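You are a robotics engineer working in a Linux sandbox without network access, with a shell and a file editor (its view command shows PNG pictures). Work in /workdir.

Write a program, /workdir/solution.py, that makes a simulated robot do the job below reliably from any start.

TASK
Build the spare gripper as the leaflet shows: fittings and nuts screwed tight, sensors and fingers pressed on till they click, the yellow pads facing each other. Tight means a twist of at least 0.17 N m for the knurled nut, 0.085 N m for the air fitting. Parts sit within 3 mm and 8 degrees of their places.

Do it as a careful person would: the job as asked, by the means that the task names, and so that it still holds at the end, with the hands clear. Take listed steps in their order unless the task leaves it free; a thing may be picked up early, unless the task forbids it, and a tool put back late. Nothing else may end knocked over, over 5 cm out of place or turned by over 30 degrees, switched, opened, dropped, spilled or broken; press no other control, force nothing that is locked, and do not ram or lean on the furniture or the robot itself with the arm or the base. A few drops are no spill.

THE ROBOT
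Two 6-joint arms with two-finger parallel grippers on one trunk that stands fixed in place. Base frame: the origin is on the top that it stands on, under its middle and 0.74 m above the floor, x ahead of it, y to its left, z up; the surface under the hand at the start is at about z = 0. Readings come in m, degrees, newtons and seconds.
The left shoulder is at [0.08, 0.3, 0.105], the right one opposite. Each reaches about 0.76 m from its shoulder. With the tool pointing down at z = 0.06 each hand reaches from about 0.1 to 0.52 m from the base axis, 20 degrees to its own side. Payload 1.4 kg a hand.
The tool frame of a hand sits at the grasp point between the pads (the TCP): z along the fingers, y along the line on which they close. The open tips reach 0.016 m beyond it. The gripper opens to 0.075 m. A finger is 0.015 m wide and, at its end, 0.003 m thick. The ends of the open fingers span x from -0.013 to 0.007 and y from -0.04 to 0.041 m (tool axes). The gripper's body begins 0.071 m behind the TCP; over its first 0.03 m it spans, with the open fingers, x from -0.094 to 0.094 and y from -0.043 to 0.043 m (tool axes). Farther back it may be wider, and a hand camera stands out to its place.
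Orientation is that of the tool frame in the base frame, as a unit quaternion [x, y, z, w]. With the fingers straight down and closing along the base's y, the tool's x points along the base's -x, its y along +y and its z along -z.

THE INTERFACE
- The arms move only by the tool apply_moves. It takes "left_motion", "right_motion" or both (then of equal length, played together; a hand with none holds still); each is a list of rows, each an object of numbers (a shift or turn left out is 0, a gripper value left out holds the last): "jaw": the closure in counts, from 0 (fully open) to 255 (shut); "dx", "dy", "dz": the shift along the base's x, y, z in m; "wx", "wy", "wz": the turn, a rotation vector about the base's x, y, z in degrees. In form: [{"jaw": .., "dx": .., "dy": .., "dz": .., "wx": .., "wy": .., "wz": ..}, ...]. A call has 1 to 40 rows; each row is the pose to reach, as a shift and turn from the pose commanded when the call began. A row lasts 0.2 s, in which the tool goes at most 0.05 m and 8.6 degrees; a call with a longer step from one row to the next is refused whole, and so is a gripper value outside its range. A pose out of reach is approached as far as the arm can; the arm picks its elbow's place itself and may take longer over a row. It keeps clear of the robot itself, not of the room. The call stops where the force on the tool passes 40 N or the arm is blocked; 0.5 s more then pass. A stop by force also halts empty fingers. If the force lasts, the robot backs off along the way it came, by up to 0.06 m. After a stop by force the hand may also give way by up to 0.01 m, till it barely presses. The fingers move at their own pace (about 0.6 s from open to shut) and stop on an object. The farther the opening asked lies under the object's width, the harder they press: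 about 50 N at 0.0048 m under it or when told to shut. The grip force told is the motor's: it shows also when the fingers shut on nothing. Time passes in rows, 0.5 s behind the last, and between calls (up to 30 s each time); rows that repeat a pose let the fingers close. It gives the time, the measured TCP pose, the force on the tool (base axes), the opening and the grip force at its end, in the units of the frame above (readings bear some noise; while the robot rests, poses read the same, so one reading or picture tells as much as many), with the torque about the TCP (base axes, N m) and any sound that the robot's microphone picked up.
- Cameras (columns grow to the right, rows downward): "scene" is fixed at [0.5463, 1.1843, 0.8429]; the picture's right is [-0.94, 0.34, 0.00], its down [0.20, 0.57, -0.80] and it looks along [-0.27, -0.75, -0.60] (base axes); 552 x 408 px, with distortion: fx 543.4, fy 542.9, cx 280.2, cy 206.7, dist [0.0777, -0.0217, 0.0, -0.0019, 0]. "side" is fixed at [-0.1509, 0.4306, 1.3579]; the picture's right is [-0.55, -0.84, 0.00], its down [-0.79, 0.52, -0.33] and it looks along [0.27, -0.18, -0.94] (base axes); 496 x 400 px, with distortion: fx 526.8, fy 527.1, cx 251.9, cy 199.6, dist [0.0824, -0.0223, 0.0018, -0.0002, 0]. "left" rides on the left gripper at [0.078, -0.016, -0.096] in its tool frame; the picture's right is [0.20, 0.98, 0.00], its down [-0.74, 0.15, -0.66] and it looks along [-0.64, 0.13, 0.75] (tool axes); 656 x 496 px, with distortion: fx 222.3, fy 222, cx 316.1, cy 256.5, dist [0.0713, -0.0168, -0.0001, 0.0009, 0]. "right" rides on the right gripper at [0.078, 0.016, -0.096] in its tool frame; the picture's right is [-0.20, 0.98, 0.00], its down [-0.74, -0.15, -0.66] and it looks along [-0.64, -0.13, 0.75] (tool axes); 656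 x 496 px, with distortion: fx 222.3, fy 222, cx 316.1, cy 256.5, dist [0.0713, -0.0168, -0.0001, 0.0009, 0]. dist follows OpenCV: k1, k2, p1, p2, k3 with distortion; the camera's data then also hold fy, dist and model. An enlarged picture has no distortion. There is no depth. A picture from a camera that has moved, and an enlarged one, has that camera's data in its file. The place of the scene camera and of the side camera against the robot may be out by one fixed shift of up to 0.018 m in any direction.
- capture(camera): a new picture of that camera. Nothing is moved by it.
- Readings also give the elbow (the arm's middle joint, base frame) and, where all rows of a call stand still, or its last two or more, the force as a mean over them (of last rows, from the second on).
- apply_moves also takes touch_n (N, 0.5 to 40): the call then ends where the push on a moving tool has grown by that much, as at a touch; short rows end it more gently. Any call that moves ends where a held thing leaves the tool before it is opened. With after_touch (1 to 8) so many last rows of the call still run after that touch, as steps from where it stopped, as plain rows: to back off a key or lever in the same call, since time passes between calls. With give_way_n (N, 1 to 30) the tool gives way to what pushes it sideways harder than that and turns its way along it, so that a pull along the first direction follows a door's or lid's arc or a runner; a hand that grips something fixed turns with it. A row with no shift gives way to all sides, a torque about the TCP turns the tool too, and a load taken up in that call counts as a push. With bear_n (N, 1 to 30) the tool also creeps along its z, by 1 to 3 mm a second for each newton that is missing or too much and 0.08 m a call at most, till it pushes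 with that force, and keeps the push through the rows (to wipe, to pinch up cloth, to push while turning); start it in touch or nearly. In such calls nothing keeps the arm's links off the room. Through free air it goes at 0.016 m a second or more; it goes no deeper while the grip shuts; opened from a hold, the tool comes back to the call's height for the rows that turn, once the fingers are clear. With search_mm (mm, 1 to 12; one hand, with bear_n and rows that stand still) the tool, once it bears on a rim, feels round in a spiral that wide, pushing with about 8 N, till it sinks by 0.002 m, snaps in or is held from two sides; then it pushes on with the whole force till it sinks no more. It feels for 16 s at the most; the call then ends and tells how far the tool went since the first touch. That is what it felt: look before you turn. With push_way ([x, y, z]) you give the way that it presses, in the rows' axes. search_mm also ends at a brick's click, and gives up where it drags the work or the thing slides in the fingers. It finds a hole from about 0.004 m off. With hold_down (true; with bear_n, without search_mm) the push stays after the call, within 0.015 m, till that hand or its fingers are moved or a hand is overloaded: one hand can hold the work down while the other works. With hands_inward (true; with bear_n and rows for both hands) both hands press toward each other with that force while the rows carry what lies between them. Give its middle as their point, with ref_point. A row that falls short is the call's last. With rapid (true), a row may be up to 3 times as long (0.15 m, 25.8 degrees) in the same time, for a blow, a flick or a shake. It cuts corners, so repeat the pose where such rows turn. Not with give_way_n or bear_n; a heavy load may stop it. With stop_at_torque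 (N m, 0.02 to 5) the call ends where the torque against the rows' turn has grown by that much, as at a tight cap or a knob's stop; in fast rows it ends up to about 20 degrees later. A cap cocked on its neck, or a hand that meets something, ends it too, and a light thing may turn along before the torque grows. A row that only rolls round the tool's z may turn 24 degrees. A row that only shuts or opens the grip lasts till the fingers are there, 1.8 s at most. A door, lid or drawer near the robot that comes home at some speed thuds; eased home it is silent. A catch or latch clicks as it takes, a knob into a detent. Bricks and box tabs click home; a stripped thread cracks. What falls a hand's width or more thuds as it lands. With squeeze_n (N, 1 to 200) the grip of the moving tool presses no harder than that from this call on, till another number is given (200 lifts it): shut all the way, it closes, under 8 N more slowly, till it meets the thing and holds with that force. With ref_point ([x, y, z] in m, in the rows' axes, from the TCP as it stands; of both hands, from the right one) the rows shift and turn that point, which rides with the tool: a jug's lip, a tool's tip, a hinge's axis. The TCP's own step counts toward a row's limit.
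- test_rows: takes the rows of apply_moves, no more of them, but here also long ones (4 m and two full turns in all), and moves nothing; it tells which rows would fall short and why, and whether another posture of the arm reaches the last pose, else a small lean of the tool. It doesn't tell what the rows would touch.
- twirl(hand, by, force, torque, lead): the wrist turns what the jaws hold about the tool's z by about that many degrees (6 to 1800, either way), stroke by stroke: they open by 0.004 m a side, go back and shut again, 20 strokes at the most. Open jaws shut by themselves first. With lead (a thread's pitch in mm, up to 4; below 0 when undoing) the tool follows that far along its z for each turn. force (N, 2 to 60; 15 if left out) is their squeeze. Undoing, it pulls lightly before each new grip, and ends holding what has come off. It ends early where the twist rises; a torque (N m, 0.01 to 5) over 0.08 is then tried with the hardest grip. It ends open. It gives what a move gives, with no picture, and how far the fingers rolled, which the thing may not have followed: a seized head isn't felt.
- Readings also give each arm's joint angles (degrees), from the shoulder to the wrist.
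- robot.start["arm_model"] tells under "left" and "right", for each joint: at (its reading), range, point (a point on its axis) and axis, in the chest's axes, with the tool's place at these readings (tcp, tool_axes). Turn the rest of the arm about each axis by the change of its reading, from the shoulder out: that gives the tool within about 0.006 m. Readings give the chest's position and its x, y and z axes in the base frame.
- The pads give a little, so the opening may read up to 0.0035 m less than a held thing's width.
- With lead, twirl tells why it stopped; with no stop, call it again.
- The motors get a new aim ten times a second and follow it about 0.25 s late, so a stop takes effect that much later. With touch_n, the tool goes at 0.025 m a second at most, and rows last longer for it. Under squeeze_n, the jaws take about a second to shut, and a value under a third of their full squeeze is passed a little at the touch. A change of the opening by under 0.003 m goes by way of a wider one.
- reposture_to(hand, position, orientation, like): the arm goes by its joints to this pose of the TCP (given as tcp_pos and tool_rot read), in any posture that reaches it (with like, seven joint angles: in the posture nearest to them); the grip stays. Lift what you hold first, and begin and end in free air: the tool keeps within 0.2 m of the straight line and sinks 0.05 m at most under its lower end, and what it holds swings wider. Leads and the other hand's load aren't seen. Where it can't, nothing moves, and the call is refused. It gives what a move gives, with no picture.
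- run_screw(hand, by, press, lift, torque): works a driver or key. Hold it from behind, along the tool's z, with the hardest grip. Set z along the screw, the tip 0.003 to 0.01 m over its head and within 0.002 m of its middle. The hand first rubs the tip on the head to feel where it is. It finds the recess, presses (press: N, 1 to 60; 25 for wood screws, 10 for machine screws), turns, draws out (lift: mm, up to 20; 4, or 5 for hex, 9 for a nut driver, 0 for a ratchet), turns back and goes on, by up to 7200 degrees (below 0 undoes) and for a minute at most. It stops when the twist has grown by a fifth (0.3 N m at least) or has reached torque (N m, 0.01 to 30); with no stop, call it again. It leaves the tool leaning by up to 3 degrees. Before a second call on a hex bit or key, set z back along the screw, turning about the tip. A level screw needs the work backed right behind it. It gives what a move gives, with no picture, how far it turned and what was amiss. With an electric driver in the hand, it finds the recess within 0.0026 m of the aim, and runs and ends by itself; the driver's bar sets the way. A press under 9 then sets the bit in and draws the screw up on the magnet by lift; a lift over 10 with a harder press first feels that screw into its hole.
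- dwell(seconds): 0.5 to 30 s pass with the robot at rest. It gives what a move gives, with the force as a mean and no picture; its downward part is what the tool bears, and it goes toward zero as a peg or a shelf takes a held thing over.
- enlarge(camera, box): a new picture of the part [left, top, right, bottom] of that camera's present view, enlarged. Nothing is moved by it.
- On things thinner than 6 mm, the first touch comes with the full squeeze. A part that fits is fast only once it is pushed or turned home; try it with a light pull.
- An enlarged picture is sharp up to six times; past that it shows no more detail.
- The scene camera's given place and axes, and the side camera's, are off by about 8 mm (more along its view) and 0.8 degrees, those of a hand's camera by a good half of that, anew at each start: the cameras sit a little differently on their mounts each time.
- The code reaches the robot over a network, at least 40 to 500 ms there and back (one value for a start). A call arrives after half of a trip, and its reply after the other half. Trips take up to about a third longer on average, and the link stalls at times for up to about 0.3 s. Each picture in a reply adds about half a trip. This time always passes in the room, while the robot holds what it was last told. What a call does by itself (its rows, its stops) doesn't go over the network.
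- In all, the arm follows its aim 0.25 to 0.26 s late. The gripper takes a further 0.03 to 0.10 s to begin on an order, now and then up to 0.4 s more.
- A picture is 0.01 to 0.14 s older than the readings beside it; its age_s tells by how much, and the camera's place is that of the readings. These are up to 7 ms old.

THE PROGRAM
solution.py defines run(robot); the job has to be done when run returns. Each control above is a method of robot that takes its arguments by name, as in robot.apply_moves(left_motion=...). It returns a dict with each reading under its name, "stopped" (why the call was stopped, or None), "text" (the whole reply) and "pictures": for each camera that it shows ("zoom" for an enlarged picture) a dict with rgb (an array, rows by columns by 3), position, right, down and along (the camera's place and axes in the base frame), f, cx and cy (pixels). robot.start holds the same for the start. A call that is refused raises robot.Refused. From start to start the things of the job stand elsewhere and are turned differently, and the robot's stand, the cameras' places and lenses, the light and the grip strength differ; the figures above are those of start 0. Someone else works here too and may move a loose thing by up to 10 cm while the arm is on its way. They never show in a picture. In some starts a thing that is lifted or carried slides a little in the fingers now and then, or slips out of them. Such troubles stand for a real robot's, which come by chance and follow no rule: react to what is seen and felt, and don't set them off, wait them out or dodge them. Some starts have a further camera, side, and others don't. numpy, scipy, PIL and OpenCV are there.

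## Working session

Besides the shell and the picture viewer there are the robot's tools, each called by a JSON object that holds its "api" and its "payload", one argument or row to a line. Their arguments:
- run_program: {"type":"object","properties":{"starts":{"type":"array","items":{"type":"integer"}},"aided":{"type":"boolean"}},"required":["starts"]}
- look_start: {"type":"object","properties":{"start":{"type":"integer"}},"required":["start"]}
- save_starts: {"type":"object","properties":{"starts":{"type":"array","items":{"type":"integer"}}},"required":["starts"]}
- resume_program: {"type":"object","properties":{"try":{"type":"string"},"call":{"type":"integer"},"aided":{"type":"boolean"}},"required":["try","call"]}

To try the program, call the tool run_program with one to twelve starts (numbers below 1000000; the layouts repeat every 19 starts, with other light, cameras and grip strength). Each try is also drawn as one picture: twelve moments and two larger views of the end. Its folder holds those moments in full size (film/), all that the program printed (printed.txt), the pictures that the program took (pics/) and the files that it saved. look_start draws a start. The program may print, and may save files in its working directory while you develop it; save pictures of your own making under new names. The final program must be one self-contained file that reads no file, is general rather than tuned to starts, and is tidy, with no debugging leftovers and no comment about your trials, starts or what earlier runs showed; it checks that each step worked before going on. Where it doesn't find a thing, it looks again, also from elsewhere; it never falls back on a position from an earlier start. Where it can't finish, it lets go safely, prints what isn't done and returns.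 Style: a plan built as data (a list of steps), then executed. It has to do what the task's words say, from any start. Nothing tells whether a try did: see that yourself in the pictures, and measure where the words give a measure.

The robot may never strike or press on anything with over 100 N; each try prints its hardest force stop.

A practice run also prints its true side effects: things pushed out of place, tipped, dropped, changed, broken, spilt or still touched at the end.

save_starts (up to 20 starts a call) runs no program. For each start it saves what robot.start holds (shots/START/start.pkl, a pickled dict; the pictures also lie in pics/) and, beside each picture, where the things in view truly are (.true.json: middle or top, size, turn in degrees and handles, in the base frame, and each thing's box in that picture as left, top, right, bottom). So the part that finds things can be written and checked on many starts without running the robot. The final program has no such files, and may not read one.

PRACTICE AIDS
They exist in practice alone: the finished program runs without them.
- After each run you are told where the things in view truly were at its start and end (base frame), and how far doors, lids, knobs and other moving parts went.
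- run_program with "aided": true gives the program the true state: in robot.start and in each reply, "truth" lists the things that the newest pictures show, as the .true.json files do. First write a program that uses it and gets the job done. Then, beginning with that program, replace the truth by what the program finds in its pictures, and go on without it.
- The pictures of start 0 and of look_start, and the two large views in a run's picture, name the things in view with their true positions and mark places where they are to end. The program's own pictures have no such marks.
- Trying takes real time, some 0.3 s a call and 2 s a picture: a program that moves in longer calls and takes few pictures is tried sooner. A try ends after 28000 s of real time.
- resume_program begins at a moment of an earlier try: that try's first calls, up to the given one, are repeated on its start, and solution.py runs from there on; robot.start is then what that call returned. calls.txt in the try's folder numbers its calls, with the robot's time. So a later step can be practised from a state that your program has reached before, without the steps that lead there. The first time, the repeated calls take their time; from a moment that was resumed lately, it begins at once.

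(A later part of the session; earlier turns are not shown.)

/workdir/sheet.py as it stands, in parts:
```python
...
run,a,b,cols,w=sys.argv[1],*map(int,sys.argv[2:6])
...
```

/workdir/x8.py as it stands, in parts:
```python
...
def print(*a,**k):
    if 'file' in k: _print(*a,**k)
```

{"api": "run_program", "payload": {
  "starts": [372,373,374,375,376,377,378,379,380,381,382,383],
  "aided": false
}}

```text
start 372: the program ran to its end; ended at 1998 s after 1808 calls; force stops 0; side effects: none; picture: runs/049_start372/film.png
truly, at the start (base frame, m): gripper housing middle [0.314, 0.106, 0.03], turned -81.0 degrees; pinion middle [0.494, 0.174, 0.013], turned -143.0 degrees; gripper cover middle [0.452, 0.291, 0.016], turned -84.0 degrees; toothed jaw middle [0.315, 0.308, 0.018], turned 94.0 degrees; dowel pin middle [0.497, -0.028, 0.014], turned 45.0 degrees; toothed jaw middle [0.444, 0.437, 0.018], turned 78.0 degrees; dowel pin middle [0.207, 0.037, 0.014], turned 12.0 degrees; gripper finger middle [0.2, 0.481, 0.034], turned -65.0 degrees; knurled nut middle [0.259, -0.02, 0.009], turned 114.0 degrees; air fitting middle [0.46, 0.08, 0.018], turned -64.0 degrees; jaw sensor middle [0.363, -0.045, 0.024], turned 138.0 degrees; gripper finger middle [0.148, 0.358, 0.034], turned 158.0 degrees; knurled nut middle [0.445, -0.302, 0.009], turned -168.0 degrees; air fitting middle [0.17, -0.08, 0.018], turned -86.0 degrees; jaw sensor middle [0.119, -0.185, 0.024], turned -43.0 degrees; cover rest middle [0.452, 0.291, 0.006], turned -84.0 degrees
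truly, at the end (base frame, m): gripper housing middle [0.313, 0.107, 0.03], turned -81.0 degrees; pinion middle [0.315, 0.108, 0.039], turned -120.0 degrees; gripper cover middle [0.316, 0.108, 0.042], turned -81.0 degrees; toothed jaw middle [0.334, 0.102, 0.044], turned 99.0 degrees; dowel pin middle [0.322, 0.181, 0.04], turned 55.0 degrees; toothed jaw middle [0.296, 0.116, 0.044], turned -81.0 degrees; dowel pin middle [0.309, 0.035, 0.04], turned 23.0 degrees; gripper finger middle [0.302, 0.142, 0.082], turned -81.0 degrees; knurled nut middle [0.34, 0.04, 0.055], turned 113.0 degrees; air fitting middle [0.266, 0.075, 0.048], turned 32.0 degrees; jaw sensor middle [0.37, 0.091, 0.044], turned 88.0 degrees; gripper finger middle [0.328, 0.076, 0.082], turned 99.0 degrees; knurled nut middle [0.29, 0.176, 0.055], turned -63.0 degrees; air fitting middle [0.258, 0.124, 0.048], turned -89.0 degrees; jaw sensor middle [0.363, 0.141, 0.044], turned 100.0 degrees; pin holder middle [0.403, -0.17, 0.013], turned -90.0 degrees
second knurled nut: the nut has left the fingers
second knurled nut: the second knurled nut can't be brought to the housing
second knurled nut: the second knurled nut can't be brought to the housing
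second knurled nut: the second knurled nut can't be brought to the housing
second knurled nut: the second knurled nut can't be brought to the housing
second knurled nut: the second knurled nut can't be brought to the housing
second knurled nut: the second knurled nut can't be brought to the housing
second knurled nut: the nut has left the fingers
second finger: the second finger can't be brought to the housing
The gripper is built.

start 373: the program ran to its end; ended at 1108 s after 903 calls; force stops 0; side effects: none; picture: runs/049_start373/film.png
truly, at the start (base frame, m): gripper housing middle [0.352, 0.186, 0.03], turned -79.0 degrees; pinion middle [0.339, 0.024, 0.013], turned -92.0 degrees; gripper cover middle [0.426, 0.453, 0.016], turned -95.0 degrees; toothed jaw middle [0.32, 0.533, 0.018], turned 176.0 degrees; dowel pin middle [0.409, -0.18, 0.014], turned -163.0 degrees; toothed jaw middle [0.289, 0.374, 0.018], turned 116.0 degrees; dowel pin middle [0.278, -0.193, 0.014], turned -32.0 degrees; gripper finger middle [0.183, 0.353, 0.034], turned -1.0 degrees; knurled nut middle [0.196, -0.101, 0.009], turned -173.0 degrees; air fitting middle [0.208, 0.004, 0.018], turned -145.0 degrees; jaw sensor middle [0.484, 0.123, 0.024], turned 72.0 degrees; gripper finger middle [0.462, 0.309, 0.034], turned -2.0 degrees; knurled nut middle [0.145, 0.005, 0.009], turned -121.0 degrees; air fitting middle [0.463, -0.097, 0.018], turned -36.0 degrees; jaw sensor middle [0.262, -0.079, 0.024], turned 21.0 degrees; cover rest middle [0.426, 0.453, 0.006], turned -95.0 degrees
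truly, at the end (base frame, m): gripper housing middle [0.351, 0.188, 0.03], turned -79.0 degrees; pinion middle [0.353, 0.188, 0.039], turned -124.0 degrees; gripper cover middle [0.353, 0.189, 0.042], turned 101.0 degrees; toothed jaw middle [0.372, 0.185, 0.044], turned 102.0 degrees; dowel pin middle [0.349, 0.115, 0.04], turned 118.0 degrees; toothed jaw middle [0.334, 0.196, 0.044], turned -78.0 degrees; dowel pin middle [0.357, 0.261, 0.04], turned -4.0 degrees; gripper finger middle [0.367, 0.159, 0.082], turned 102.0 degrees; knurled nut middle [0.381, 0.122, 0.055], turned -157.0 degrees; air fitting middle [0.305, 0.153, 0.048], turned -146.0 degrees; jaw sensor middle [0.399, 0.223, 0.044], turned 174.0 degrees; gripper finger middle [0.338, 0.222, 0.082], turned -78.0 degrees; knurled nut middle [0.326, 0.255, 0.055], turned -70.0 degrees; air fitting middle [0.295, 0.202, 0.048], turned 47.0 degrees; jaw sensor middle [0.409, 0.174, 0.044], turned 3.0 degrees; cover rest middle [0.426, 0.453, 0.006], turned -95.0 degrees
The gripper is built.

start 374: the program ran to its end; ended at 1243 s after 919 calls; force stops 0; side effects: none; picture: runs/049_start374/film.png
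truly, at the start (base frame, m): gripper housing middle [0.264, 0.083, 0.03], turned -39.0 degrees; pinion middle [0.443, 0.097, 0.013], turned -124.0 degrees; gripper cover middle [0.433, 0.34, 0.016], turned -61.0 degrees; toothed jaw middle [0.315, 0.447, 0.018], turned -59.0 degrees; dowel pin middle [0.207, -0.255, 0.014], turned -11.0 degrees; toothed jaw middle [0.303, 0.342, 0.018], turned -135.0 degrees; dowel pin middle [0.255, -0.236, 0.014], turned -41.0 degrees; gripper finger middle [0.539, 0.423, 0.034], turned -178.0 degrees; knurled nut middle [0.253, -0.34, 0.009], turned 8.0 degrees; air fitting middle [0.513, 0.119, 0.018], turned 16.0 degrees; jaw sensor middle [0.506, 0.024, 0.024], turned -82.0 degrees; gripper finger middle [0.453, 0.21, 0.034], turned -143.0 degrees; knurled nut middle [0.471, -0.322, 0.009], turned -6.0 degrees; air fitting middle [0.27, -0.109, 0.018], turned 152.0 degrees; jaw sensor middle [0.435, -0.077, 0.024], turned 64.0 degrees; cover rest middle [0.433, 0.34, 0.006], turned -61.0 degrees
truly, at the end (base frame, m): gripper housing middle [0.26, 0.081, 0.03], turned -40.0 degrees; pinion middle [0.261, 0.083, 0.039], turned -178.0 degrees; gripper cover middle [0.261, 0.082, 0.042], turned -40.0 degrees; toothed jaw middle [0.242, 0.077, 0.044], turned -40.0 degrees; dowel pin middle [0.304, 0.024, 0.04], turned 130.0 degrees; toothed jaw middle [0.28, 0.09, 0.044], turned 140.0 degrees; dowel pin middle [0.218, 0.142, 0.04], turned -81.0 degrees; gripper finger middle [0.293, 0.067, 0.082], turned 140.0 degrees; knurled nut middle [0.198, 0.117, 0.055], turned 105.0 degrees; air fitting middle [0.208, 0.057, 0.048], turned -113.0 degrees; jaw sensor middle [0.275, 0.139, 0.044], turned -92.0 degrees; gripper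 finger middle [0.229, 0.099, 0.082], turned -39.0 degrees; knurled nut middle [0.325, 0.048, 0.055], turned 64.0 degrees; air fitting middle [0.246, 0.025, 0.048], turned -171.0 degrees; jaw sensor middle [0.314, 0.107, 0.044], turned -95.0 degrees; cover rest middle [0.433, 0.34, 0.006], turned -61.0 degrees
The gripper is built.

start 375: the program ran to its end; ended at 1338 s after 812 calls; force stops 0; side effects: none; picture: runs/049_start375/film.png
truly, at the start (base frame, m): gripper housing middle [0.287, 0.223, 0.03], turned -96.0 degrees; pinion middle [0.408, -0.032, 0.013], turned 31.0 degrees; gripper cover middle [0.269, 0.44, 0.016], turned -68.0 degrees; toothed jaw middle [0.36, 0.069, 0.018], turned 11.0 degrees; dowel pin middle [0.086, 0.038, 0.014], turned -41.0 degrees; toothed jaw middle [0.144, 0.136, 0.018], turned -98.0 degrees; dowel pin middle [0.417, 0.211, 0.014], turned -122.0 degrees; gripper finger middle [-0.003, 0.42, 0.034], turned 105.0 degrees; knurled nut middle [0.246, 0.065, 0.009], turned 128.0 degrees; air fitting middle [0.128, -0.01, 0.018], turned 13.0 degrees; jaw sensor middle [0.365, -0.218, 0.024], turned -9.0 degrees; gripper finger middle [0.134, 0.542, 0.034], turned 94.0 degrees; knurled nut middle [0.058, 0.159, 0.009], turned -67.0 degrees; air fitting middle [0.201, 0.069, 0.018], turned 8.0 degrees; jaw sensor middle [0.12, 0.037, 0.024], turned -155.0 degrees; cover rest middle [0.269, 0.44, 0.006], turned -68.0 degrees
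truly, at the end (base frame, m): gripper housing middle [0.288, 0.221, 0.03], turned -96.0 degrees; pinion middle [0.29, 0.22, 0.039], turned 69.0 degrees; gripper cover middle [0.291, 0.221, 0.042], turned 84.0 degrees; toothed jaw middle [0.307, 0.21, 0.044], turned 84.0 degrees; dowel pin middle [0.315, 0.29, 0.04], turned -30.0 degrees; toothed jaw middle [0.274, 0.232, 0.044], turned -95.0 degrees; dowel pin middle [0.265, 0.152, 0.04], turned -53.0 degrees; gripper finger middle [0.295, 0.187, 0.082], turned 85.0 degrees; knurled nut middle [0.297, 0.148, 0.055], turned 143.0 degrees; air fitting middle [0.239, 0.251, 0.048], turned 58.0 degrees; jaw sensor middle [0.345, 0.24, 0.044], turned 61.0 degrees; gripper finger middle [0.286, 0.255, 0.082], turned -96.0 degrees; knurled nut middle [0.284, 0.293, 0.055], turned -19.0 degrees; air fitting middle [0.234, 0.201, 0.048], turned -33.0 degrees; jaw sensor middle [0.34, 0.19, 0.044], turned -146.0 degrees; cover rest middle [0.269, 0.44, 0.006], turned -68.0 degrees
second dowel pin: the fingers don't get round the dowel
second knurled nut: the fingers don't get round the nut
The gripper is built.

start 376: the program ran to its end; ended at 1144 s after 813 calls; force stops 1, the hardest at 40 N; side effects: none; picture: runs/049_start376/film.png
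truly, at the start (base frame, m): gripper housing middle [0.358, 0.004, 0.03], turned 64.0 degrees; pinion middle [0.508, -0.122, 0.013], turned 48.0 degrees; gripper cover middle [0.414, 0.239, 0.016], turned -116.0 degrees; toothed jaw middle [0.282, 0.34, 0.018], turned 121.0 degrees; dowel pin middle [0.227, -0.242, 0.014], turned 10.0 degrees; toothed jaw middle [0.299, -0.143, 0.018], turned 11.0 degrees; dowel pin middle [0.491, -0.068, 0.014], turned 74.0 degrees; gripper finger middle [0.195, 0.279, 0.034], turned 126.0 degrees; knurled nut middle [0.535, -0.3, 0.009], turned 175.0 degrees; air fitting middle [0.209, -0.092, 0.018], turned 160.0 degrees; jaw sensor middle [0.187, -0.17, 0.024], turned -138.0 degrees; gripper finger middle [0.224, 0.152, 0.034], turned -137.0 degrees; knurled nut middle [0.285, -0.397, 0.009], turned 32.0 degrees; air fitting middle [0.362, -0.367, 0.018], turned 134.0 degrees; jaw sensor middle [0.506, -0.199, 0.024], turned -59.0 degrees; pin holder middle [0.403, -0.27, 0.013], turned -90.0 degrees
truly, at the end (base frame, m): gripper housing middle [0.359, 0.006, 0.03], turned 65.0 degrees; pinion middle [0.356, 0.006, 0.039], turned 39.0 degrees; gripper cover middle [0.356, 0.008, 0.042], turned 65.0 degrees; toothed jaw middle [0.345, 0.023, 0.044], turned -115.0 degrees; dowel pin middle [0.31, -0.05, 0.04], turned 76.0 degrees; toothed jaw middle [0.367, -0.01, 0.044], turned 65.0 degrees; dowel pin middle [0.403, 0.063, 0.04], turned 93.0 degrees; gripper finger middle [0.364, 0.041, 0.082], turned -115.0 degrees; knurled nut middle [0.339, -0.064, 0.055], turned 5.0 degrees; air fitting middle [0.416, 0.006, 0.048], turned -141.0 degrees; jaw sensor middle [0.32, 0.051, 0.044], turned 152.0 degrees; gripper finger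 middle [0.348, -0.028, 0.082], turned 65.0 degrees; knurled nut middle [0.374, 0.077, 0.055], turned 142.0 degrees; air fitting middle [0.394, -0.039, 0.048], turned -67.0 degrees; jaw sensor middle [0.299, 0.006, 0.044], turned -86.0 degrees; heat sink middle [0.283, 0.458, 0.027], turned -86.0 degrees
The gripper is built.

start 377: the program ran to its end; ended at 1321 s after 820 calls; force stops 0; side effects: none; picture: runs/049_start377/film.png
truly, at the start (base frame, m): gripper housing middle [0.332, 0.068, 0.03], turned -91.0 degrees; pinion middle [0.548, -0.272, 0.013], turned 22.0 degrees; gripper cover middle [0.371, 0.346, 0.016], turned -80.0 degrees; toothed jaw middle [0.227, 0.364, 0.018], turned -24.0 degrees; dowel pin middle [0.439, 0.173, 0.014], turned 156.0 degrees; toothed jaw middle [0.458, 0.329, 0.018], turned 74.0 degrees; dowel pin middle [0.475, -0.033, 0.014], turned 62.0 degrees; gripper finger middle [0.156, 0.427, 0.034], turned 24.0 degrees; knurled nut middle [0.215, 0.066, 0.009], turned -110.0 degrees; air fitting middle [0.179, -0.168, 0.018], turned -14.0 degrees; jaw sensor middle [0.156, 0.086, 0.024], turned 164.0 degrees; gripper finger middle [0.175, 0.182, 0.034], turned 170.0 degrees; knurled nut middle [0.305, -0.195, 0.009], turned -124.0 degrees; air fitting middle [0.388, -0.053, 0.018], turned -93.0 degrees; jaw sensor middle [0.363, -0.288, 0.024], turned -109.0 degrees; cover rest middle [0.371, 0.346, 0.006], turned -80.0 degrees
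truly, at the end (base frame, m): gripper housing middle [0.334, 0.069, 0.03], turned -90.0 degrees; pinion middle [0.336, 0.069, 0.039], turned 35.0 degrees; gripper cover middle [0.337, 0.07, 0.042], turned -90.0 degrees; toothed jaw middle [0.319, 0.08, 0.044], turned -90.0 degrees; dowel pin middle [0.318, -0.001, 0.04], turned 111.0 degrees; toothed jaw middle [0.354, 0.06, 0.044], turned 90.0 degrees; gripper finger middle [0.328, 0.104, 0.082], turned -91.0 degrees; knurled nut middle [0.35, -0.002, 0.055], turned -42.0 degrees; air fitting middle [0.282, 0.045, 0.048], turned 81.0 degrees; jaw sensor middle [0.388, 0.044, 0.044], turned 103.0 degrees; gripper finger middle [0.344, 0.035, 0.082], turned 90.0 degrees; knurled nut middle [0.322, 0.14, 0.055], turned -47.0 degrees; air fitting middle [0.282, 0.095, 0.048], turned 20.0 degrees; jaw sensor middle [0.388, 0.094, 0.044], turned 57.0 degrees; cover rest middle [0.371, 0.346, 0.006], turned -80.0 degrees; pin holder middle [0.403, -0.17, 0.013], turned -90.0 degrees
The gripper is built.

start 378: the program ran to its end; ended at 1166 s after 902 calls; force stops 0; side effects: none; picture: runs/049_start378/film.png
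truly, at the start (base frame, m): gripper housing middle [0.243, 0.215, 0.03], turned 93.0 degrees; pinion middle [0.302, -0.009, 0.013], turned 154.0 degrees; gripper cover middle [0.368, 0.345, 0.016], turned -90.0 degrees; toothed jaw middle [0.223, 0.102, 0.018], turned -3.0 degrees; dowel pin middle [0.176, 0.04, 0.014], turned -103.0 degrees; toothed jaw middle [0.197, 0.379, 0.018], turned 180.0 degrees; dowel pin middle [0.341, -0.005, 0.014], turned 61.0 degrees; gripper finger middle [0.203, 0.509, 0.034], turned 67.0 degrees; knurled nut middle [0.498, -0.13, 0.009], turned -159.0 degrees; air fitting middle [0.448, -0.151, 0.018], turned -155.0 degrees; jaw sensor middle [0.22, -0.072, 0.024], turned 4.0 degrees; gripper finger middle [0.151, 0.411, 0.01], turned -6.0 degrees; knurled nut middle [0.349, 0.072, 0.009], turned -101.0 degrees; air fitting middle [0.409, 0.076, 0.018], turned 95.0 degrees; jaw sensor middle [0.183, -0.201, 0.024], turned 145.0 degrees; cover rest middle [0.368, 0.345, 0.006], turned -90.0 degrees
truly, at the end (base frame, m): gripper housing middle [0.244, 0.213, 0.03], turned 92.0 degrees; pinion middle [0.242, 0.213, 0.039], turned 140.0 degrees; gripper cover middle [0.243, 0.213, 0.042], turned 92.0 degrees; toothed jaw middle [0.26, 0.204, 0.044], turned 92.0 degrees; dowel pin middle [0.226, 0.142, 0.04], turned -146.0 degrees; toothed jaw middle [0.224, 0.223, 0.044], turned -88.0 degrees; dowel pin middle [0.257, 0.285, 0.04], turned 108.0 degrees; gripper finger middle [0.251, 0.179, 0.082], turned 92.0 degrees; knurled nut middle [0.258, 0.143, 0.055], turned 106.0 degrees; air fitting middle [0.297, 0.19, 0.048], turned -128.0 degrees; jaw sensor middle [0.189, 0.236, 0.044], turned 52.0 degrees; gripper finger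 middle [0.233, 0.247, 0.082], turned -88.0 degrees; knurled nut middle [0.226, 0.284, 0.055], turned -61.0 degrees; air fitting middle [0.295, 0.24, 0.048], turned 173.0 degrees; jaw sensor middle [0.19, 0.186, 0.045], turned 147.0 degrees; cover rest middle [0.368, 0.345, 0.006], turned -90.0 degrees
The gripper is built.

start 379: the program ran to its end; ended at 1310 s after 991 calls; force stops 0; side effects: none; picture: runs/049_start379/film.png
truly, at the start (base frame, m): gripper housing middle [0.367, 0.09, 0.03], turned -179.0 degrees; pinion middle [0.484, -0.121, 0.013], turned 1.0 degrees; gripper cover middle [0.467, 0.35, 0.016], turned -80.0 degrees; toothed jaw middle [0.365, 0.328, 0.018], turned 76.0 degrees; dowel pin middle [0.345, -0.201, 0.014], turned 32.0 degrees; toothed jaw middle [0.265, 0.346, 0.018], turned 170.0 degrees; dowel pin middle [0.519, -0.074, 0.014], turned -158.0 degrees; gripper finger middle [0.208, 0.203, 0.034], turned -88.0 degrees; knurled nut middle [0.352, -0.316, 0.009], turned 180.0 degrees; air fitting middle [0.319, -0.246, 0.018], turned 85.0 degrees; jaw sensor middle [0.306, -0.105, 0.024], turned -134.0 degrees; gripper finger middle [0.203, 0.453, 0.034], turned -83.0 degrees; knurled nut middle [0.367, -0.042, 0.009], turned -92.0 degrees; air fitting middle [0.32, -0.16, 0.018], turned 27.0 degrees; jaw sensor middle [0.142, 0.042, 0.024], turned -46.0 degrees; cover rest middle [0.467, 0.35, 0.006], turned -80.0 degrees
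truly, at the end (base frame, m): gripper housing middle [0.37, 0.091, 0.03], turned 178.0 degrees; pinion middle [0.37, 0.088, 0.039], turned -120.0 degrees; gripper cover middle [0.369, 0.087, 0.042], turned -2.0 degrees; toothed jaw middle [0.359, 0.071, 0.044], turned -2.0 degrees; dowel pin middle [0.44, 0.068, 0.04], turned 76.0 degrees; toothed jaw middle [0.379, 0.105, 0.044], turned 178.0 degrees; dowel pin middle [0.3, 0.108, 0.04], turned -129.0 degrees; gripper finger middle [0.334, 0.082, 0.082], turned -1.0 degrees; knurled nut middle [0.441, 0.1, 0.055], turned -69.0 degrees; air fitting middle [0.346, 0.143, 0.048], turned 153.0 degrees; jaw sensor middle [0.343, 0.037, 0.044], turned 147.0 degrees; gripper finger middle [0.404, 0.095, 0.082], turned 179.0 degrees; knurled nut middle [0.298, 0.076, 0.055], turned -134.0 degrees; air fitting middle [0.396, 0.142, 0.048], turned 108.0 degrees; jaw sensor middle [0.393, 0.036, 0.044], turned -33.0 degrees; heat sink middle [0.283, 0.558, 0.027], turned -86.0 degrees
The gripper is built.

start 380: the program ran to its end; ended at 1217 s after 891 calls; force stops 0; side effects: none; picture: runs/049_start380/film.png
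truly, at the start (base frame, m): gripper housing middle [0.363, 0.182, 0.03], turned -91.0 degrees; pinion middle [0.295, 0.058, 0.013], turned 160.0 degrees; gripper cover middle [0.439, 0.409, 0.016], turned -98.0 degrees; toothed jaw middle [0.187, 0.452, 0.018], turned -20.0 degrees; dowel pin middle [0.23, -0.189, 0.014], turned 55.0 degrees; toothed jaw middle [0.483, 0.263, 0.018], turned -89.0 degrees; dowel pin middle [0.2, -0.091, 0.014], turned 20.0 degrees; gripper finger middle [0.429, 0.571, 0.034], turned -34.0 degrees; knurled nut middle [0.298, -0.066, 0.009], turned 117.0 degrees; air fitting middle [0.251, 0.104, 0.018], turned -146.0 degrees; jaw sensor middle [0.501, 0.181, 0.024], turned 33.0 degrees; gripper finger middle [0.34, 0.368, 0.034], turned 63.0 degrees; knurled nut middle [0.226, 0.21, 0.009], turned 99.0 degrees; air fitting middle [0.526, -0.066, 0.018], turned 160.0 degrees; jaw sensor middle [0.386, 0.047, 0.024], turned 122.0 degrees; cover rest middle [0.439, 0.409, 0.006], turned -98.0 degrees
truly, at the end (base frame, m): gripper housing middle [0.36, 0.184, 0.03], turned -91.0 degrees; pinion middle [0.362, 0.184, 0.039], turned 113.0 degrees; gripper cover middle [0.362, 0.184, 0.042], turned 89.0 degrees; toothed jaw middle [0.379, 0.174, 0.044], turned 89.0 degrees; dowel pin middle [0.381, 0.255, 0.04], turned 10.0 degrees; toothed jaw middle [0.345, 0.194, 0.044], turned -91.0 degrees; dowel pin middle [0.343, 0.114, 0.04], turned 45.0 degrees; gripper finger middle [0.369, 0.15, 0.082], turned 89.0 degrees; knurled nut middle [0.375, 0.113, 0.055], turned 150.0 degrees; air fitting middle [0.308, 0.16, 0.048], turned -131.0 degrees; jaw sensor middle [0.415, 0.208, 0.044], turned 123.0 degrees; gripper finger middle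 [0.355, 0.219, 0.082], turned -91.0 degrees; knurled nut middle [0.35, 0.255, 0.055], turned -171.0 degrees; air fitting middle [0.309, 0.21, 0.048], turned -133.0 degrees; jaw sensor middle [0.414, 0.158, 0.044], turned 151.0 degrees; cover rest middle [0.438, 0.409, 0.006], turned -98.0 degrees
The gripper is built.

start 381: the program ran to its end; ended at 1803 s after 1506 calls; force stops 0; side effects: none; picture: runs/049_start381/film.png
truly, at the start (base frame, m): gripper housing middle [0.39, 0.03, 0.03], turned -179.0 degrees; pinion middle [0.513, -0.206, 0.013], turned 94.0 degrees; gripper cover middle [0.483, 0.229, 0.016], turned -82.0 degrees; toothed jaw middle [0.436, 0.379, 0.018], turned -129.0 degrees; dowel pin middle [0.478, -0.073, 0.014], turned -164.0 degrees; toothed jaw middle [0.3, 0.21, 0.018], turned -108.0 degrees; dowel pin middle [0.315, -0.268, 0.014], turned -79.0 degrees; gripper finger middle [0.203, 0.01, 0.034], turned 5.0 degrees; knurled nut middle [0.324, -0.379, 0.009], turned -79.0 degrees; air fitting middle [0.277, -0.325, 0.018], turned -46.0 degrees; jaw sensor middle [0.401, -0.073, 0.024], turned 116.0 degrees; gripper finger middle [0.231, 0.224, 0.034], turned -139.0 degrees; knurled nut middle [0.261, -0.086, 0.009], turned 161.0 degrees; air fitting middle [0.243, -0.238, 0.018], turned 84.0 degrees; jaw sensor middle [0.382, -0.156, 0.024], turned -24.0 degrees; pin holder middle [0.403, -0.27, 0.013], turned -90.0 degrees
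truly, at the end (base frame, m): gripper housing middle [0.41, 0.028, 0.03], turned 173.0 degrees; pinion middle [0.409, 0.025, 0.039], turned 89.0 degrees; gripper cover middle [0.409, 0.025, 0.042], turned -7.0 degrees; toothed jaw middle [0.398, 0.009, 0.044], turned -6.0 degrees; dowel pin middle [0.478, 0.0, 0.04], turned -170.0 degrees; toothed jaw middle [0.422, 0.041, 0.044], turned 173.0 degrees; dowel pin middle [0.341, 0.051, 0.04], turned -99.0 degrees; gripper finger middle [0.375, 0.021, 0.082], turned -7.0 degrees; knurled nut middle [0.482, 0.031, 0.055], turned 34.0 degrees; air fitting middle [0.391, 0.082, 0.048], turned 106.0 degrees; jaw sensor middle [0.428, -0.029, 0.044], turned -87.0 degrees; gripper finger middle [0.445, 0.029, 0.082], turned 173.0 degrees; knurled nut middle [0.337, 0.02, 0.055], turned -141.0 degrees; air fitting middle [0.441, 0.076, 0.048], turned -150.0 degrees; jaw sensor middle [0.379, -0.023, 0.044], turned -76.0 degrees; heat sink middle [0.283, 0.458, 0.027], turned -86.0 degrees
pinion: the pinion isn't where it was
second toothed jaw: the left hand doesn't get to its place
cover: the cover doesn't go in
cover: there is no place for the cover
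cover: the cover doesn't go in
second knurled nut: the left hand doesn't get to its place
The gripper is built.

start 382: the program ran to its end; ended at 1647 s after 1151 calls; force stops 0; side effects: none; picture: runs/049_start382/film.png
truly, at the start (base frame, m): gripper housing middle [0.276, 0.004, 0.03], turned 73.0 degrees; pinion middle [0.405, -0.069, 0.013], turned 113.0 degrees; gripper cover middle [0.405, 0.227, 0.016], turned -85.0 degrees; toothed jaw middle [0.197, 0.245, 0.018], turned 4.0 degrees; dowel pin middle [0.174, -0.221, 0.014], turned -32.0 degrees; toothed jaw middle [0.457, 0.39, 0.018], turned 141.0 degrees; dowel pin middle [0.363, -0.371, 0.014], turned 20.0 degrees; gripper finger middle [0.239, 0.156, 0.034], turned 162.0 degrees; knurled nut middle [0.307, -0.135, 0.009], turned 35.0 degrees; air fitting middle [0.304, -0.191, 0.018], turned 103.0 degrees; jaw sensor middle [0.263, -0.267, 0.024], turned -92.0 degrees; gripper finger middle [0.304, 0.294, 0.034], turned -160.0 degrees; knurled nut middle [0.587, -0.25, 0.009], turned -50.0 degrees; air fitting middle [0.195, -0.32, 0.018], turned 110.0 degrees; jaw sensor middle [0.311, -0.308, 0.024], turned -47.0 degrees; pin holder middle [0.4, -0.304, 0.013], turned -110.0 degrees
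truly, at the end (base frame, m): gripper housing middle [0.279, 0.003, 0.03], turned 75.0 degrees; pinion middle [0.277, 0.004, 0.039], turned 158.0 degrees; gripper cover middle [0.277, 0.003, 0.042], turned -105.0 degrees; toothed jaw middle [0.263, 0.018, 0.044], turned -105.0 degrees; dowel pin middle [0.313, 0.068, 0.04], turned 149.0 degrees; toothed jaw middle [0.291, -0.01, 0.044], turned 75.0 degrees; gripper finger middle [0.279, 0.039, 0.082], turned -105.0 degrees; knurled nut middle [0.282, 0.076, 0.055], turned -6.0 degrees; air fitting middle [0.336, 0.013, 0.048], turned -177.0 degrees; jaw sensor middle [0.22, -0.007, 0.044], turned -34.0 degrees; gripper finger middle [0.275, -0.031, 0.082], turned 74.0 degrees; knurled nut middle [0.271, -0.068, 0.055], turned 65.0 degrees; air fitting middle [0.322, -0.035, 0.048], turned -114.0 degrees; jaw sensor middle [0.233, 0.042, 0.044], turned -3.0 degrees; heat sink middle [0.283, 0.458, 0.027], turned -86.0 degrees; pin holder middle [0.4, -0.304, 0.013], turned -110.0 degrees
second knurled nut: the second knurled nut doesn't go in
The gripper is built.

start 383: the program ran to its end; ended at 1176 s after 898 calls; force stops 0; side effects: none; picture: runs/049_start383/film.png
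truly, at the start (base frame, m): gripper housing middle [0.336, -0.096, 0.03], turned -95.0 degrees; pinion middle [0.397, 0.062, 0.013], turned 70.0 degrees; gripper cover middle [0.375, 0.179, 0.016], turned -109.0 degrees; toothed jaw middle [0.216, 0.017, 0.018], turned -67.0 degrees; dowel pin middle [0.475, -0.073, 0.014], turned -149.0 degrees; toothed jaw middle [0.462, 0.337, 0.018], turned 178.0 degrees; dowel pin middle [0.421, -0.395, 0.014], turned 22.0 degrees; gripper finger middle [0.091, 0.105, 0.034], turned -115.0 degrees; knurled nut middle [0.073, -0.125, 0.009], turned -49.0 degrees; air fitting middle [0.193, -0.081, 0.018], turned 42.0 degrees; jaw sensor middle [0.454, -0.157, 0.024], turned -93.0 degrees; gripper finger middle [0.211, 0.328, 0.034], turned 54.0 degrees; knurled nut middle [0.22, -0.181, 0.009], turned 113.0 degrees; air fitting middle [0.452, -0.198, 0.018], turned 162.0 degrees; jaw sensor middle [0.165, -0.158, 0.024], turned -130.0 degrees; pin holder middle [0.353, -0.27, 0.013], turned -90.0 degrees
truly, at the end (base frame, m): gripper housing middle [0.334, -0.097, 0.03], turned -94.0 degrees; pinion middle [0.336, -0.097, 0.039], turned -143.0 degrees; gripper cover middle [0.336, -0.097, 0.042], turned -94.0 degrees; toothed jaw middle [0.319, -0.087, 0.044], turned -94.0 degrees; dowel pin middle [0.359, -0.028, 0.04], turned 132.0 degrees; toothed jaw middle [0.353, -0.11, 0.044], turned 86.0 degrees; dowel pin middle [0.313, -0.167, 0.04], turned 52.0 degrees; gripper finger middle [0.331, -0.063, 0.082], turned -95.0 degrees; knurled nut middle [0.327, -0.025, 0.055], turned 58.0 degrees; air fitting middle [0.281, -0.118, 0.048], turned 45.0 degrees; jaw sensor middle [0.39, -0.076, 0.044], turned -127.0 degrees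; gripper finger middle [0.342, -0.134, 0.082], turned 86.0 degrees; knurled nut middle [0.345, -0.169, 0.055], turned 145.0 degrees; air fitting middle [0.284, -0.068, 0.048], turned -60.0 degrees; jaw sensor middle [0.386, -0.126, 0.044], turned -120.0 degrees; heat sink middle [0.233, 0.458, 0.027], turned -86.0 degrees
The gripper is built.
```

```bash
cd /workdir && cat plan.py main.py && ls runs/049_start377 runs/049_start377/film | head -40 && ls runs/049_start377/pics | tail -6
```

```text
from route import *


class Thread(NamedTuple):
    length: float
    pitch: float
    twist: float  # N m at which it is tight


class Step(NamedTuple):
    name: str
    kind: str
    site: np.ndarray  # the part's pose in the housing
    entry: float  # how far above its site the part first meets the assembly
    thread: Thread = None
    click: bool = False
    slides: bool = False  # whether it stays free to slide along the housing

    @property
    def rest(self):
        """How far above its site the part gets without being screwed or pressed."""
        return self.thread.length if self.thread else 4.0 * self.click

    @property
    def play(self):
        """How much wider than the part the fingers open at its site."""
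        return 12 if self.thread else 9


FITTING, NUT = Thread(4.0, 1.337, 0.085), Thread(6.0, 1.0, 0.17)
HALF_TURN = flat(0, 0, 0, 180)
PLAN = [
    Step("first air fitting", "fitting", flat(25, -53.9, -8), 7.4, FITTING),
    Step("second air fitting", "fitting", flat(-25, -53.9, -8), 7.4, FITTING),
    Step("pinion", "pinion", flat(0, 0, -12), 19.7),
    Step("first toothed jaw", "rack", flat(-10, -17.2, -12), 12, slides=True),
    Step("second toothed jaw", "rack", HALF_TURN @ flat(-10, -17.2, -12), 12, slides=True),
    Step("first dowel pin", "dowel", flat(71.15, -18, -12), 12.3),
    Step("second dowel pin", "dowel", flat(-71.15, 18, -12), 12.3),
    Step("cover", "cover", flat(0, 0, 0), 24),
    Step("first knurled nut", "nut", flat(71.2, 14.1, 8), 14, NUT),
    Step("second knurled nut", "nut", flat(-71.2, -14.1, 8), 14, NUT),
    Step("first sensor", "sensor", flat(25, 52.2, -18), 18.1, click=True),
    Step("second sensor", "sensor", flat(-25, 52.2, -18), 18.1, click=True),
    Step("first finger", "finger", flat(-35.1, -7.9, 10), 14, click=True, slides=True),
    Step("second finger", "finger", HALF_TURN @ flat(-35.1, -7.9, 10), 14, click=True, slides=True),
]
from work import *


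def run(robot):
    builder, steps = Builder(robot), list(PLAN)
    try:
        builder.finder.survey()
        while steps:
            builder.carry_out(steps[0])
            steps.pop(0)
    except (Trouble, ValueError, IndexError) as trouble:
        print(f"Giving up: {trouble}.")
    builder.withdraw()
    print("Not done: " + ", ".join(step.name for step in steps) if steps else "The gripper is built.")
runs/049_start377:
calls.txt
film
film.png
pics
printed.txt
solution.py

runs/049_start377/film:
00_0s.png
01_36s.png
02_101s.png
03_140s.png
04_206s.png
05_318s.png
06_445s.png
07_678s.png
08_792s.png
09_930s.png
10_1145s.png
11_1321s.png
864_zoom.json
864_zoom.png
874_zoom.json
874_zoom.png
877_zoom.json
877_zoom.png
```

View /workdir/runs/049_start377/film.png

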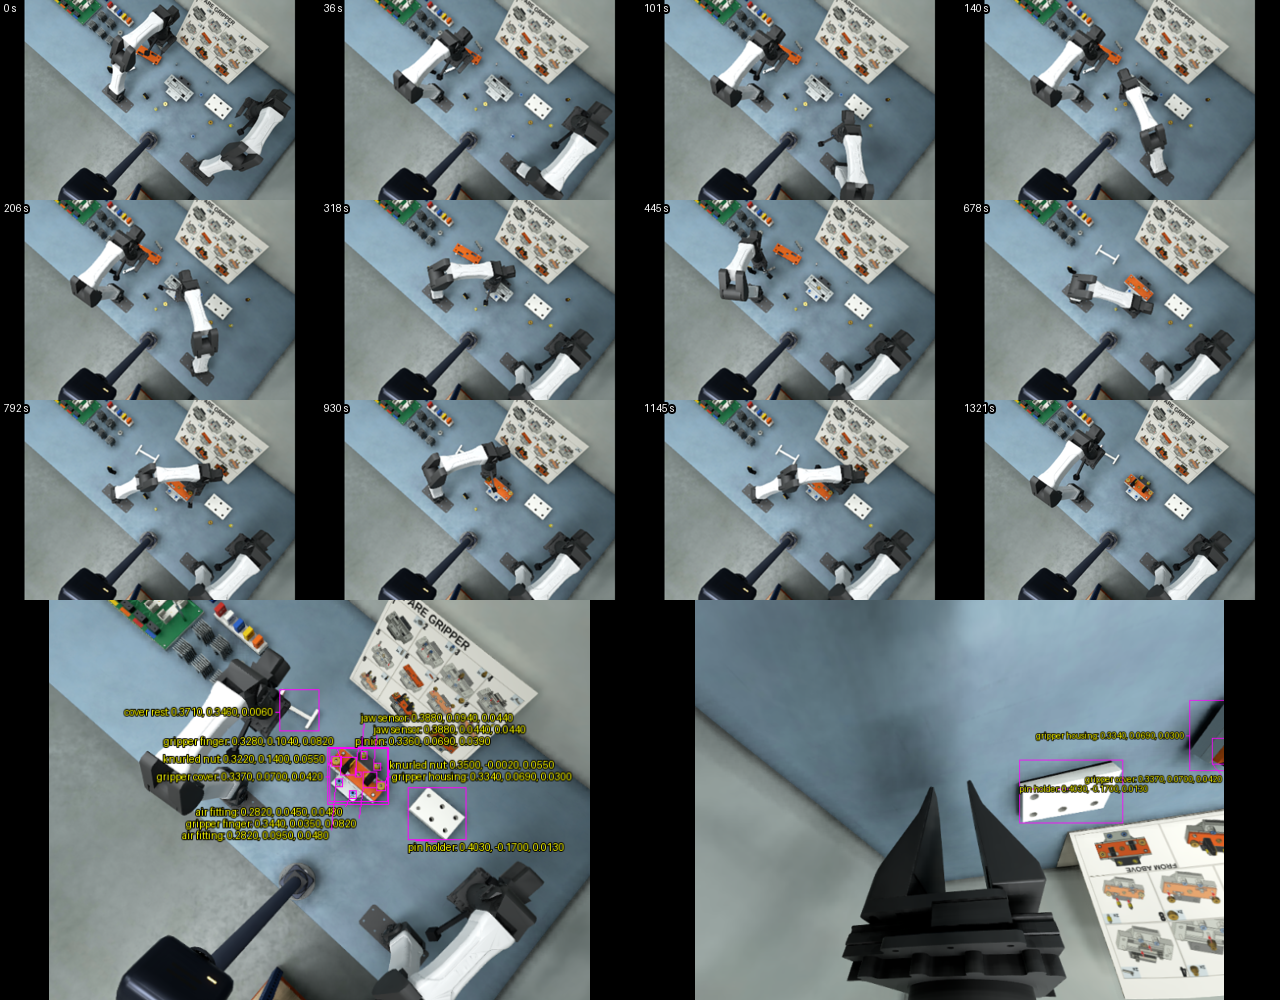

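```bash
cd /workdir && cat sheet.py | head -20; python - <<'E'
import glob,cv2,numpy as np
rows=[]
for s in (377,382):
    f=sorted(glob.glob(f'runs/049_start{s}/pics/*_zoom.png'),key=lambda p:int(p.split('/')[-1].split('_')[0]))
    print(len(f))
    pick=[f[-1],f[-8],f[-22],f[-30],f[-45],f[-55]]
    ims=[cv2.putText(cv2.resize(cv2.imread(p),(426,320),interpolation=cv2.INTER_AREA),f'{s} '+p.split('/')[-1][:4],(5,20),0,0.6,(0,0,255),2) for p in pick]
    rows+= [np.hstack(ims[:3]),np.hstack(ims[3:])]
cv2.imwrite('v/a.png',np.vstack(rows))
E
```

```text
#!/usr/bin/env python3
import sys,glob,cv2,numpy as np
run,a,b,cols,w=sys.argv[1],*map(int,sys.argv[2:6])
fs=[f for f in sorted(glob.glob(f'runs/{run}/pics/*.png')) if a<=int(f.split('/')[-1].split('_')[0])<=b]
ims=[]
for f in fs:
    im=cv2.resize(cv2.imread(f),(w,w*3//4),interpolation=cv2.INTER_AREA); cv2.putText(im,f.split('/')[-1][:4],(3,14),0,0.5,(0,255,255),1); ims.append(im)
while len(ims)%cols: ims.append(0*ims[0])
cv2.imwrite('v/a.png',np.vstack([np.hstack(ims[i:i+cols]) for i in range(0,len(ims),cols)]))
197
246
```

View /workdir/v/a.png

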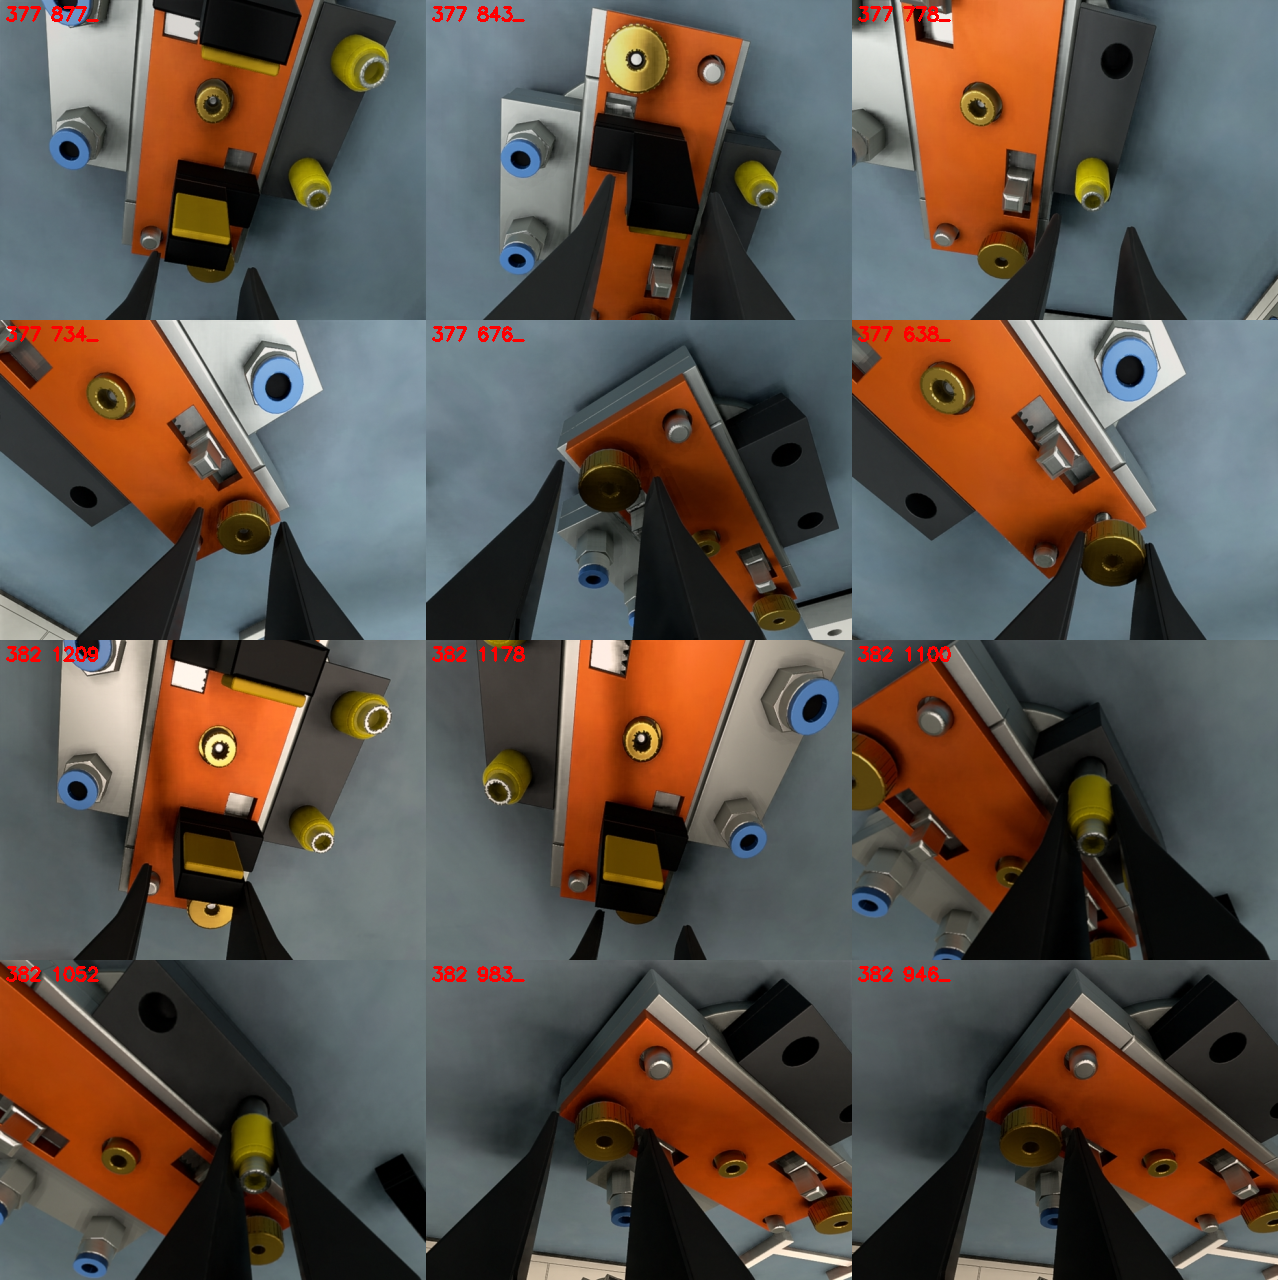

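```bash
cd /workdir && python - <<'E'
import numpy as np
# start: cover xy, housing yaw, racks, fingers
D={372:((316,108),-81,[(334,102),(296,116)],[(302,142),(328,76)]),
373:((353,189),-79,[(372,185),(334,196)],[(367,159),(338,222)]),
374:((261,82),-40,[(242,77),(280,90)],[(293,67),(229,99)]),
375:((291,221),-96,[(307,210),(274,232)],[(295,187),(286,255)]),
376:((356,8),65,[(345,23),(367,-10)],[(364,41),(348,-28)]),
377:((337,70),-90,[(319,80),(354,60)],[(328,104),(344,35)]),
378:((243,213),92,[(260,204),(224,223)],[(251,179),(233,247)]),
379:((369,87),178,[(359,71),(379,105)],[(334,82),(404,95)]),
380:((362,184),-91,[(379,174),(345,194)],[(369,150),(355,219)]),
381:((409,25),173,[(398,9),(422,41)],[(375,21),(445,29)]),
382:((277,3),75,[(263,18),(291,-10)],[(279,39),(275,-31)]),
383:((336,-97),-94,[(319,-87),(353,-110)],[(331,-63),(342,-134)])}
for s,(c,y,r,f) in D.items():
    a=np.radians(y);R=np.array([[np.cos(a),np.sin(a)],[-np.sin(a),np.cos(a)]])
    L=lambda ps:[np.abs(R@(np.array(p)-c)) for p in ps]
    print(s,'rack off',[(p-(10,17.2)).round(1).tolist() for p in L(r)],'finger off',[(p-(35.1,7.9)).round(1).tolist() for p in L(f)])
E
cat runs/049_start372/printed.txt | head -20; grep -c . runs/049_start372/calls.txt; ls runs/049_start372/pics | grep png | sort -n | awk -F_ '{printf $1" "}' | cut -c1-2600
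```

```text
372 rack off [[-1.3, -0.4], [1.0, 1.3]] finger off [[0.7, 0.6], [-1.6, -1.1]]
373 rack off [[-2.4, 0.7], [0.5, 0.1]] finger off [[-3.0, 0.1], [0.2, 0.5]]
374 rack off [[1.3, -1.2], [-0.6, 1.1]] finger off [[-0.9, 1.2], [0.3, -0.4]]
375 rack off [[-0.7, -0.1], [-0.8, 0.9]] finger off [[-1.7, -0.4], [-1.8, 0.6]]
376 rack off [[-1.1, -0.9], [1.7, 0.4]] finger off [[-1.8, -1.2], [0.9, 0.1]]
377 rack off [[0.0, 0.8], [0.0, -0.2]] finger off [[-1.1, 1.1], [-0.1, -0.9]]
378 rack off [[-0.4, -0.5], [0.7, 1.4]] finger off [[-0.8, -1.1], [-0.8, 0.9]]
379 rack off [[-0.6, -0.9], [-0.6, 1.1]] finger off [[-0.3, -1.7], [-0.4, 1.3]]
380 rack off [[-0.3, -0.0], [-0.3, -0.0]] finger off [[-1.2, -0.3], [-0.2, -0.3]]
381 rack off [[-1.0, 0.0], [1.0, 0.3]] finger off [[-1.8, 0.2], [0.1, 0.5]]
382 rack off [[0.9, 0.2], [-1.1, -0.3]] finger off [[0.2, -0.5], [-1.7, -1.0]]
383 rack off [[-1.2, 0.5], [1.8, 0.7]] finger off [[-1.5, -0.5], [1.4, 0.7]]
second knurled nut: the nut has left the fingers
second knurled nut: the second knurled nut can't be brought to the housing
second knurled nut: the second knurled nut can't be brought to the housing
second knurled nut: the second knurled nut can't be brought to the housing
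second knurled nut: the second knurled nut can't be brought to the housing
second knurled nut: the second knurled nut can't be brought to the housing
second knurled nut: the second knurled nut can't be brought to the housing
second knurled nut: the nut has left the fingers
second finger: the second finger can't be brought to the housing
The gripper is built.
1808
000 000 000 000 003 005 008 010 012 015 017 020 022 026 028 030 033 035 038 040 043 045 048 051 056 058 064 069 078 080 089 091 098 100 107 109 115 117 122 124 133 135 139 143 145 151 157 162 164 172 174 180 182 188 190 196 198 205 207 215 218 221 227 229 234 241 251 254 258 263 265 269 281 288 296 299 301 305 309 311 316 327 334 338 340 343 347 349 356 362 371 381 383 388 393 395 399 403 416 418 421 425 427 433 444 446 450 455 457 461 467 477 479 485 487 492 494 498 500 504 506 511 513 517 519 525 527 533 535 539 541 545 547 551 554 564 567 570 574 579 582 584 587 590 592 594 596 598 602 604 607 609 612 616 618 627 630 635 637 645 648 653 655 664 667 675 677 687 690 695 697 705 708 712 714 724 727 730 734 736 744 746 749 753 755 763 766 771 773 781 784 789 791 799 802 806 808 817 820 826 828 838 840 843 849 851 861 864 869 871 880 883 888 890 898 902 906 908 917 920 925 927 935 938 942 944 955 958 962 964 975 979 984 986 994 997 1001 1003 1012 1015 1020 1022 1031 1034 1038 1040 1048 1051 1055 1057 1068 1072 1077 1079 1089 1091 1094 1098 1100 1108 1110 1112 1115 1124 1126 1135 1139 1143 1145 1154 1156 1159 1164 1166 1174 1176 1179 1183 1185 1196 1199 1204 1206 1215 1218 1222 1224 1232 1235 1240 1242 1250 1253 1258 1260 1268 1271 1275 1277 1285 1289 1294 1296 1306 1309 1313 1315 1323 1326 1330 1332 1340 1343 1347 1349 1357 1360 1364 1366 1375 1378 1382 1384 1392 1394 1396 1399 1403 1407 1409 1411 1414 1416 1420 1425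 1427 1432 1435 1445 1447 1453 1455 1462 1464 1471 1473 1479 1482 1487 1489 1493 1495 1502 1504 1510 1512 1518 1520 1525 1527 1532 1534 1542 1545 1548 1554 1556 1562 1566 1575 1578 1581 1587 1589 1595 1600 1611 1614 1618 1623 1626 1629 1637 1644 1651 1654 1656 1660 1666 1668 1677 1681 1685 1687 1695 1698 1703 1705 1713 1716 1720 1722 1731 1734 1738 1740 1748 1751 1756 1758 1768 1772 1776 1778 1786 1789 1793 1795 1804 1809 1813 1815 1821 1829 1840 1847 1854 1861 1868 1871 
```

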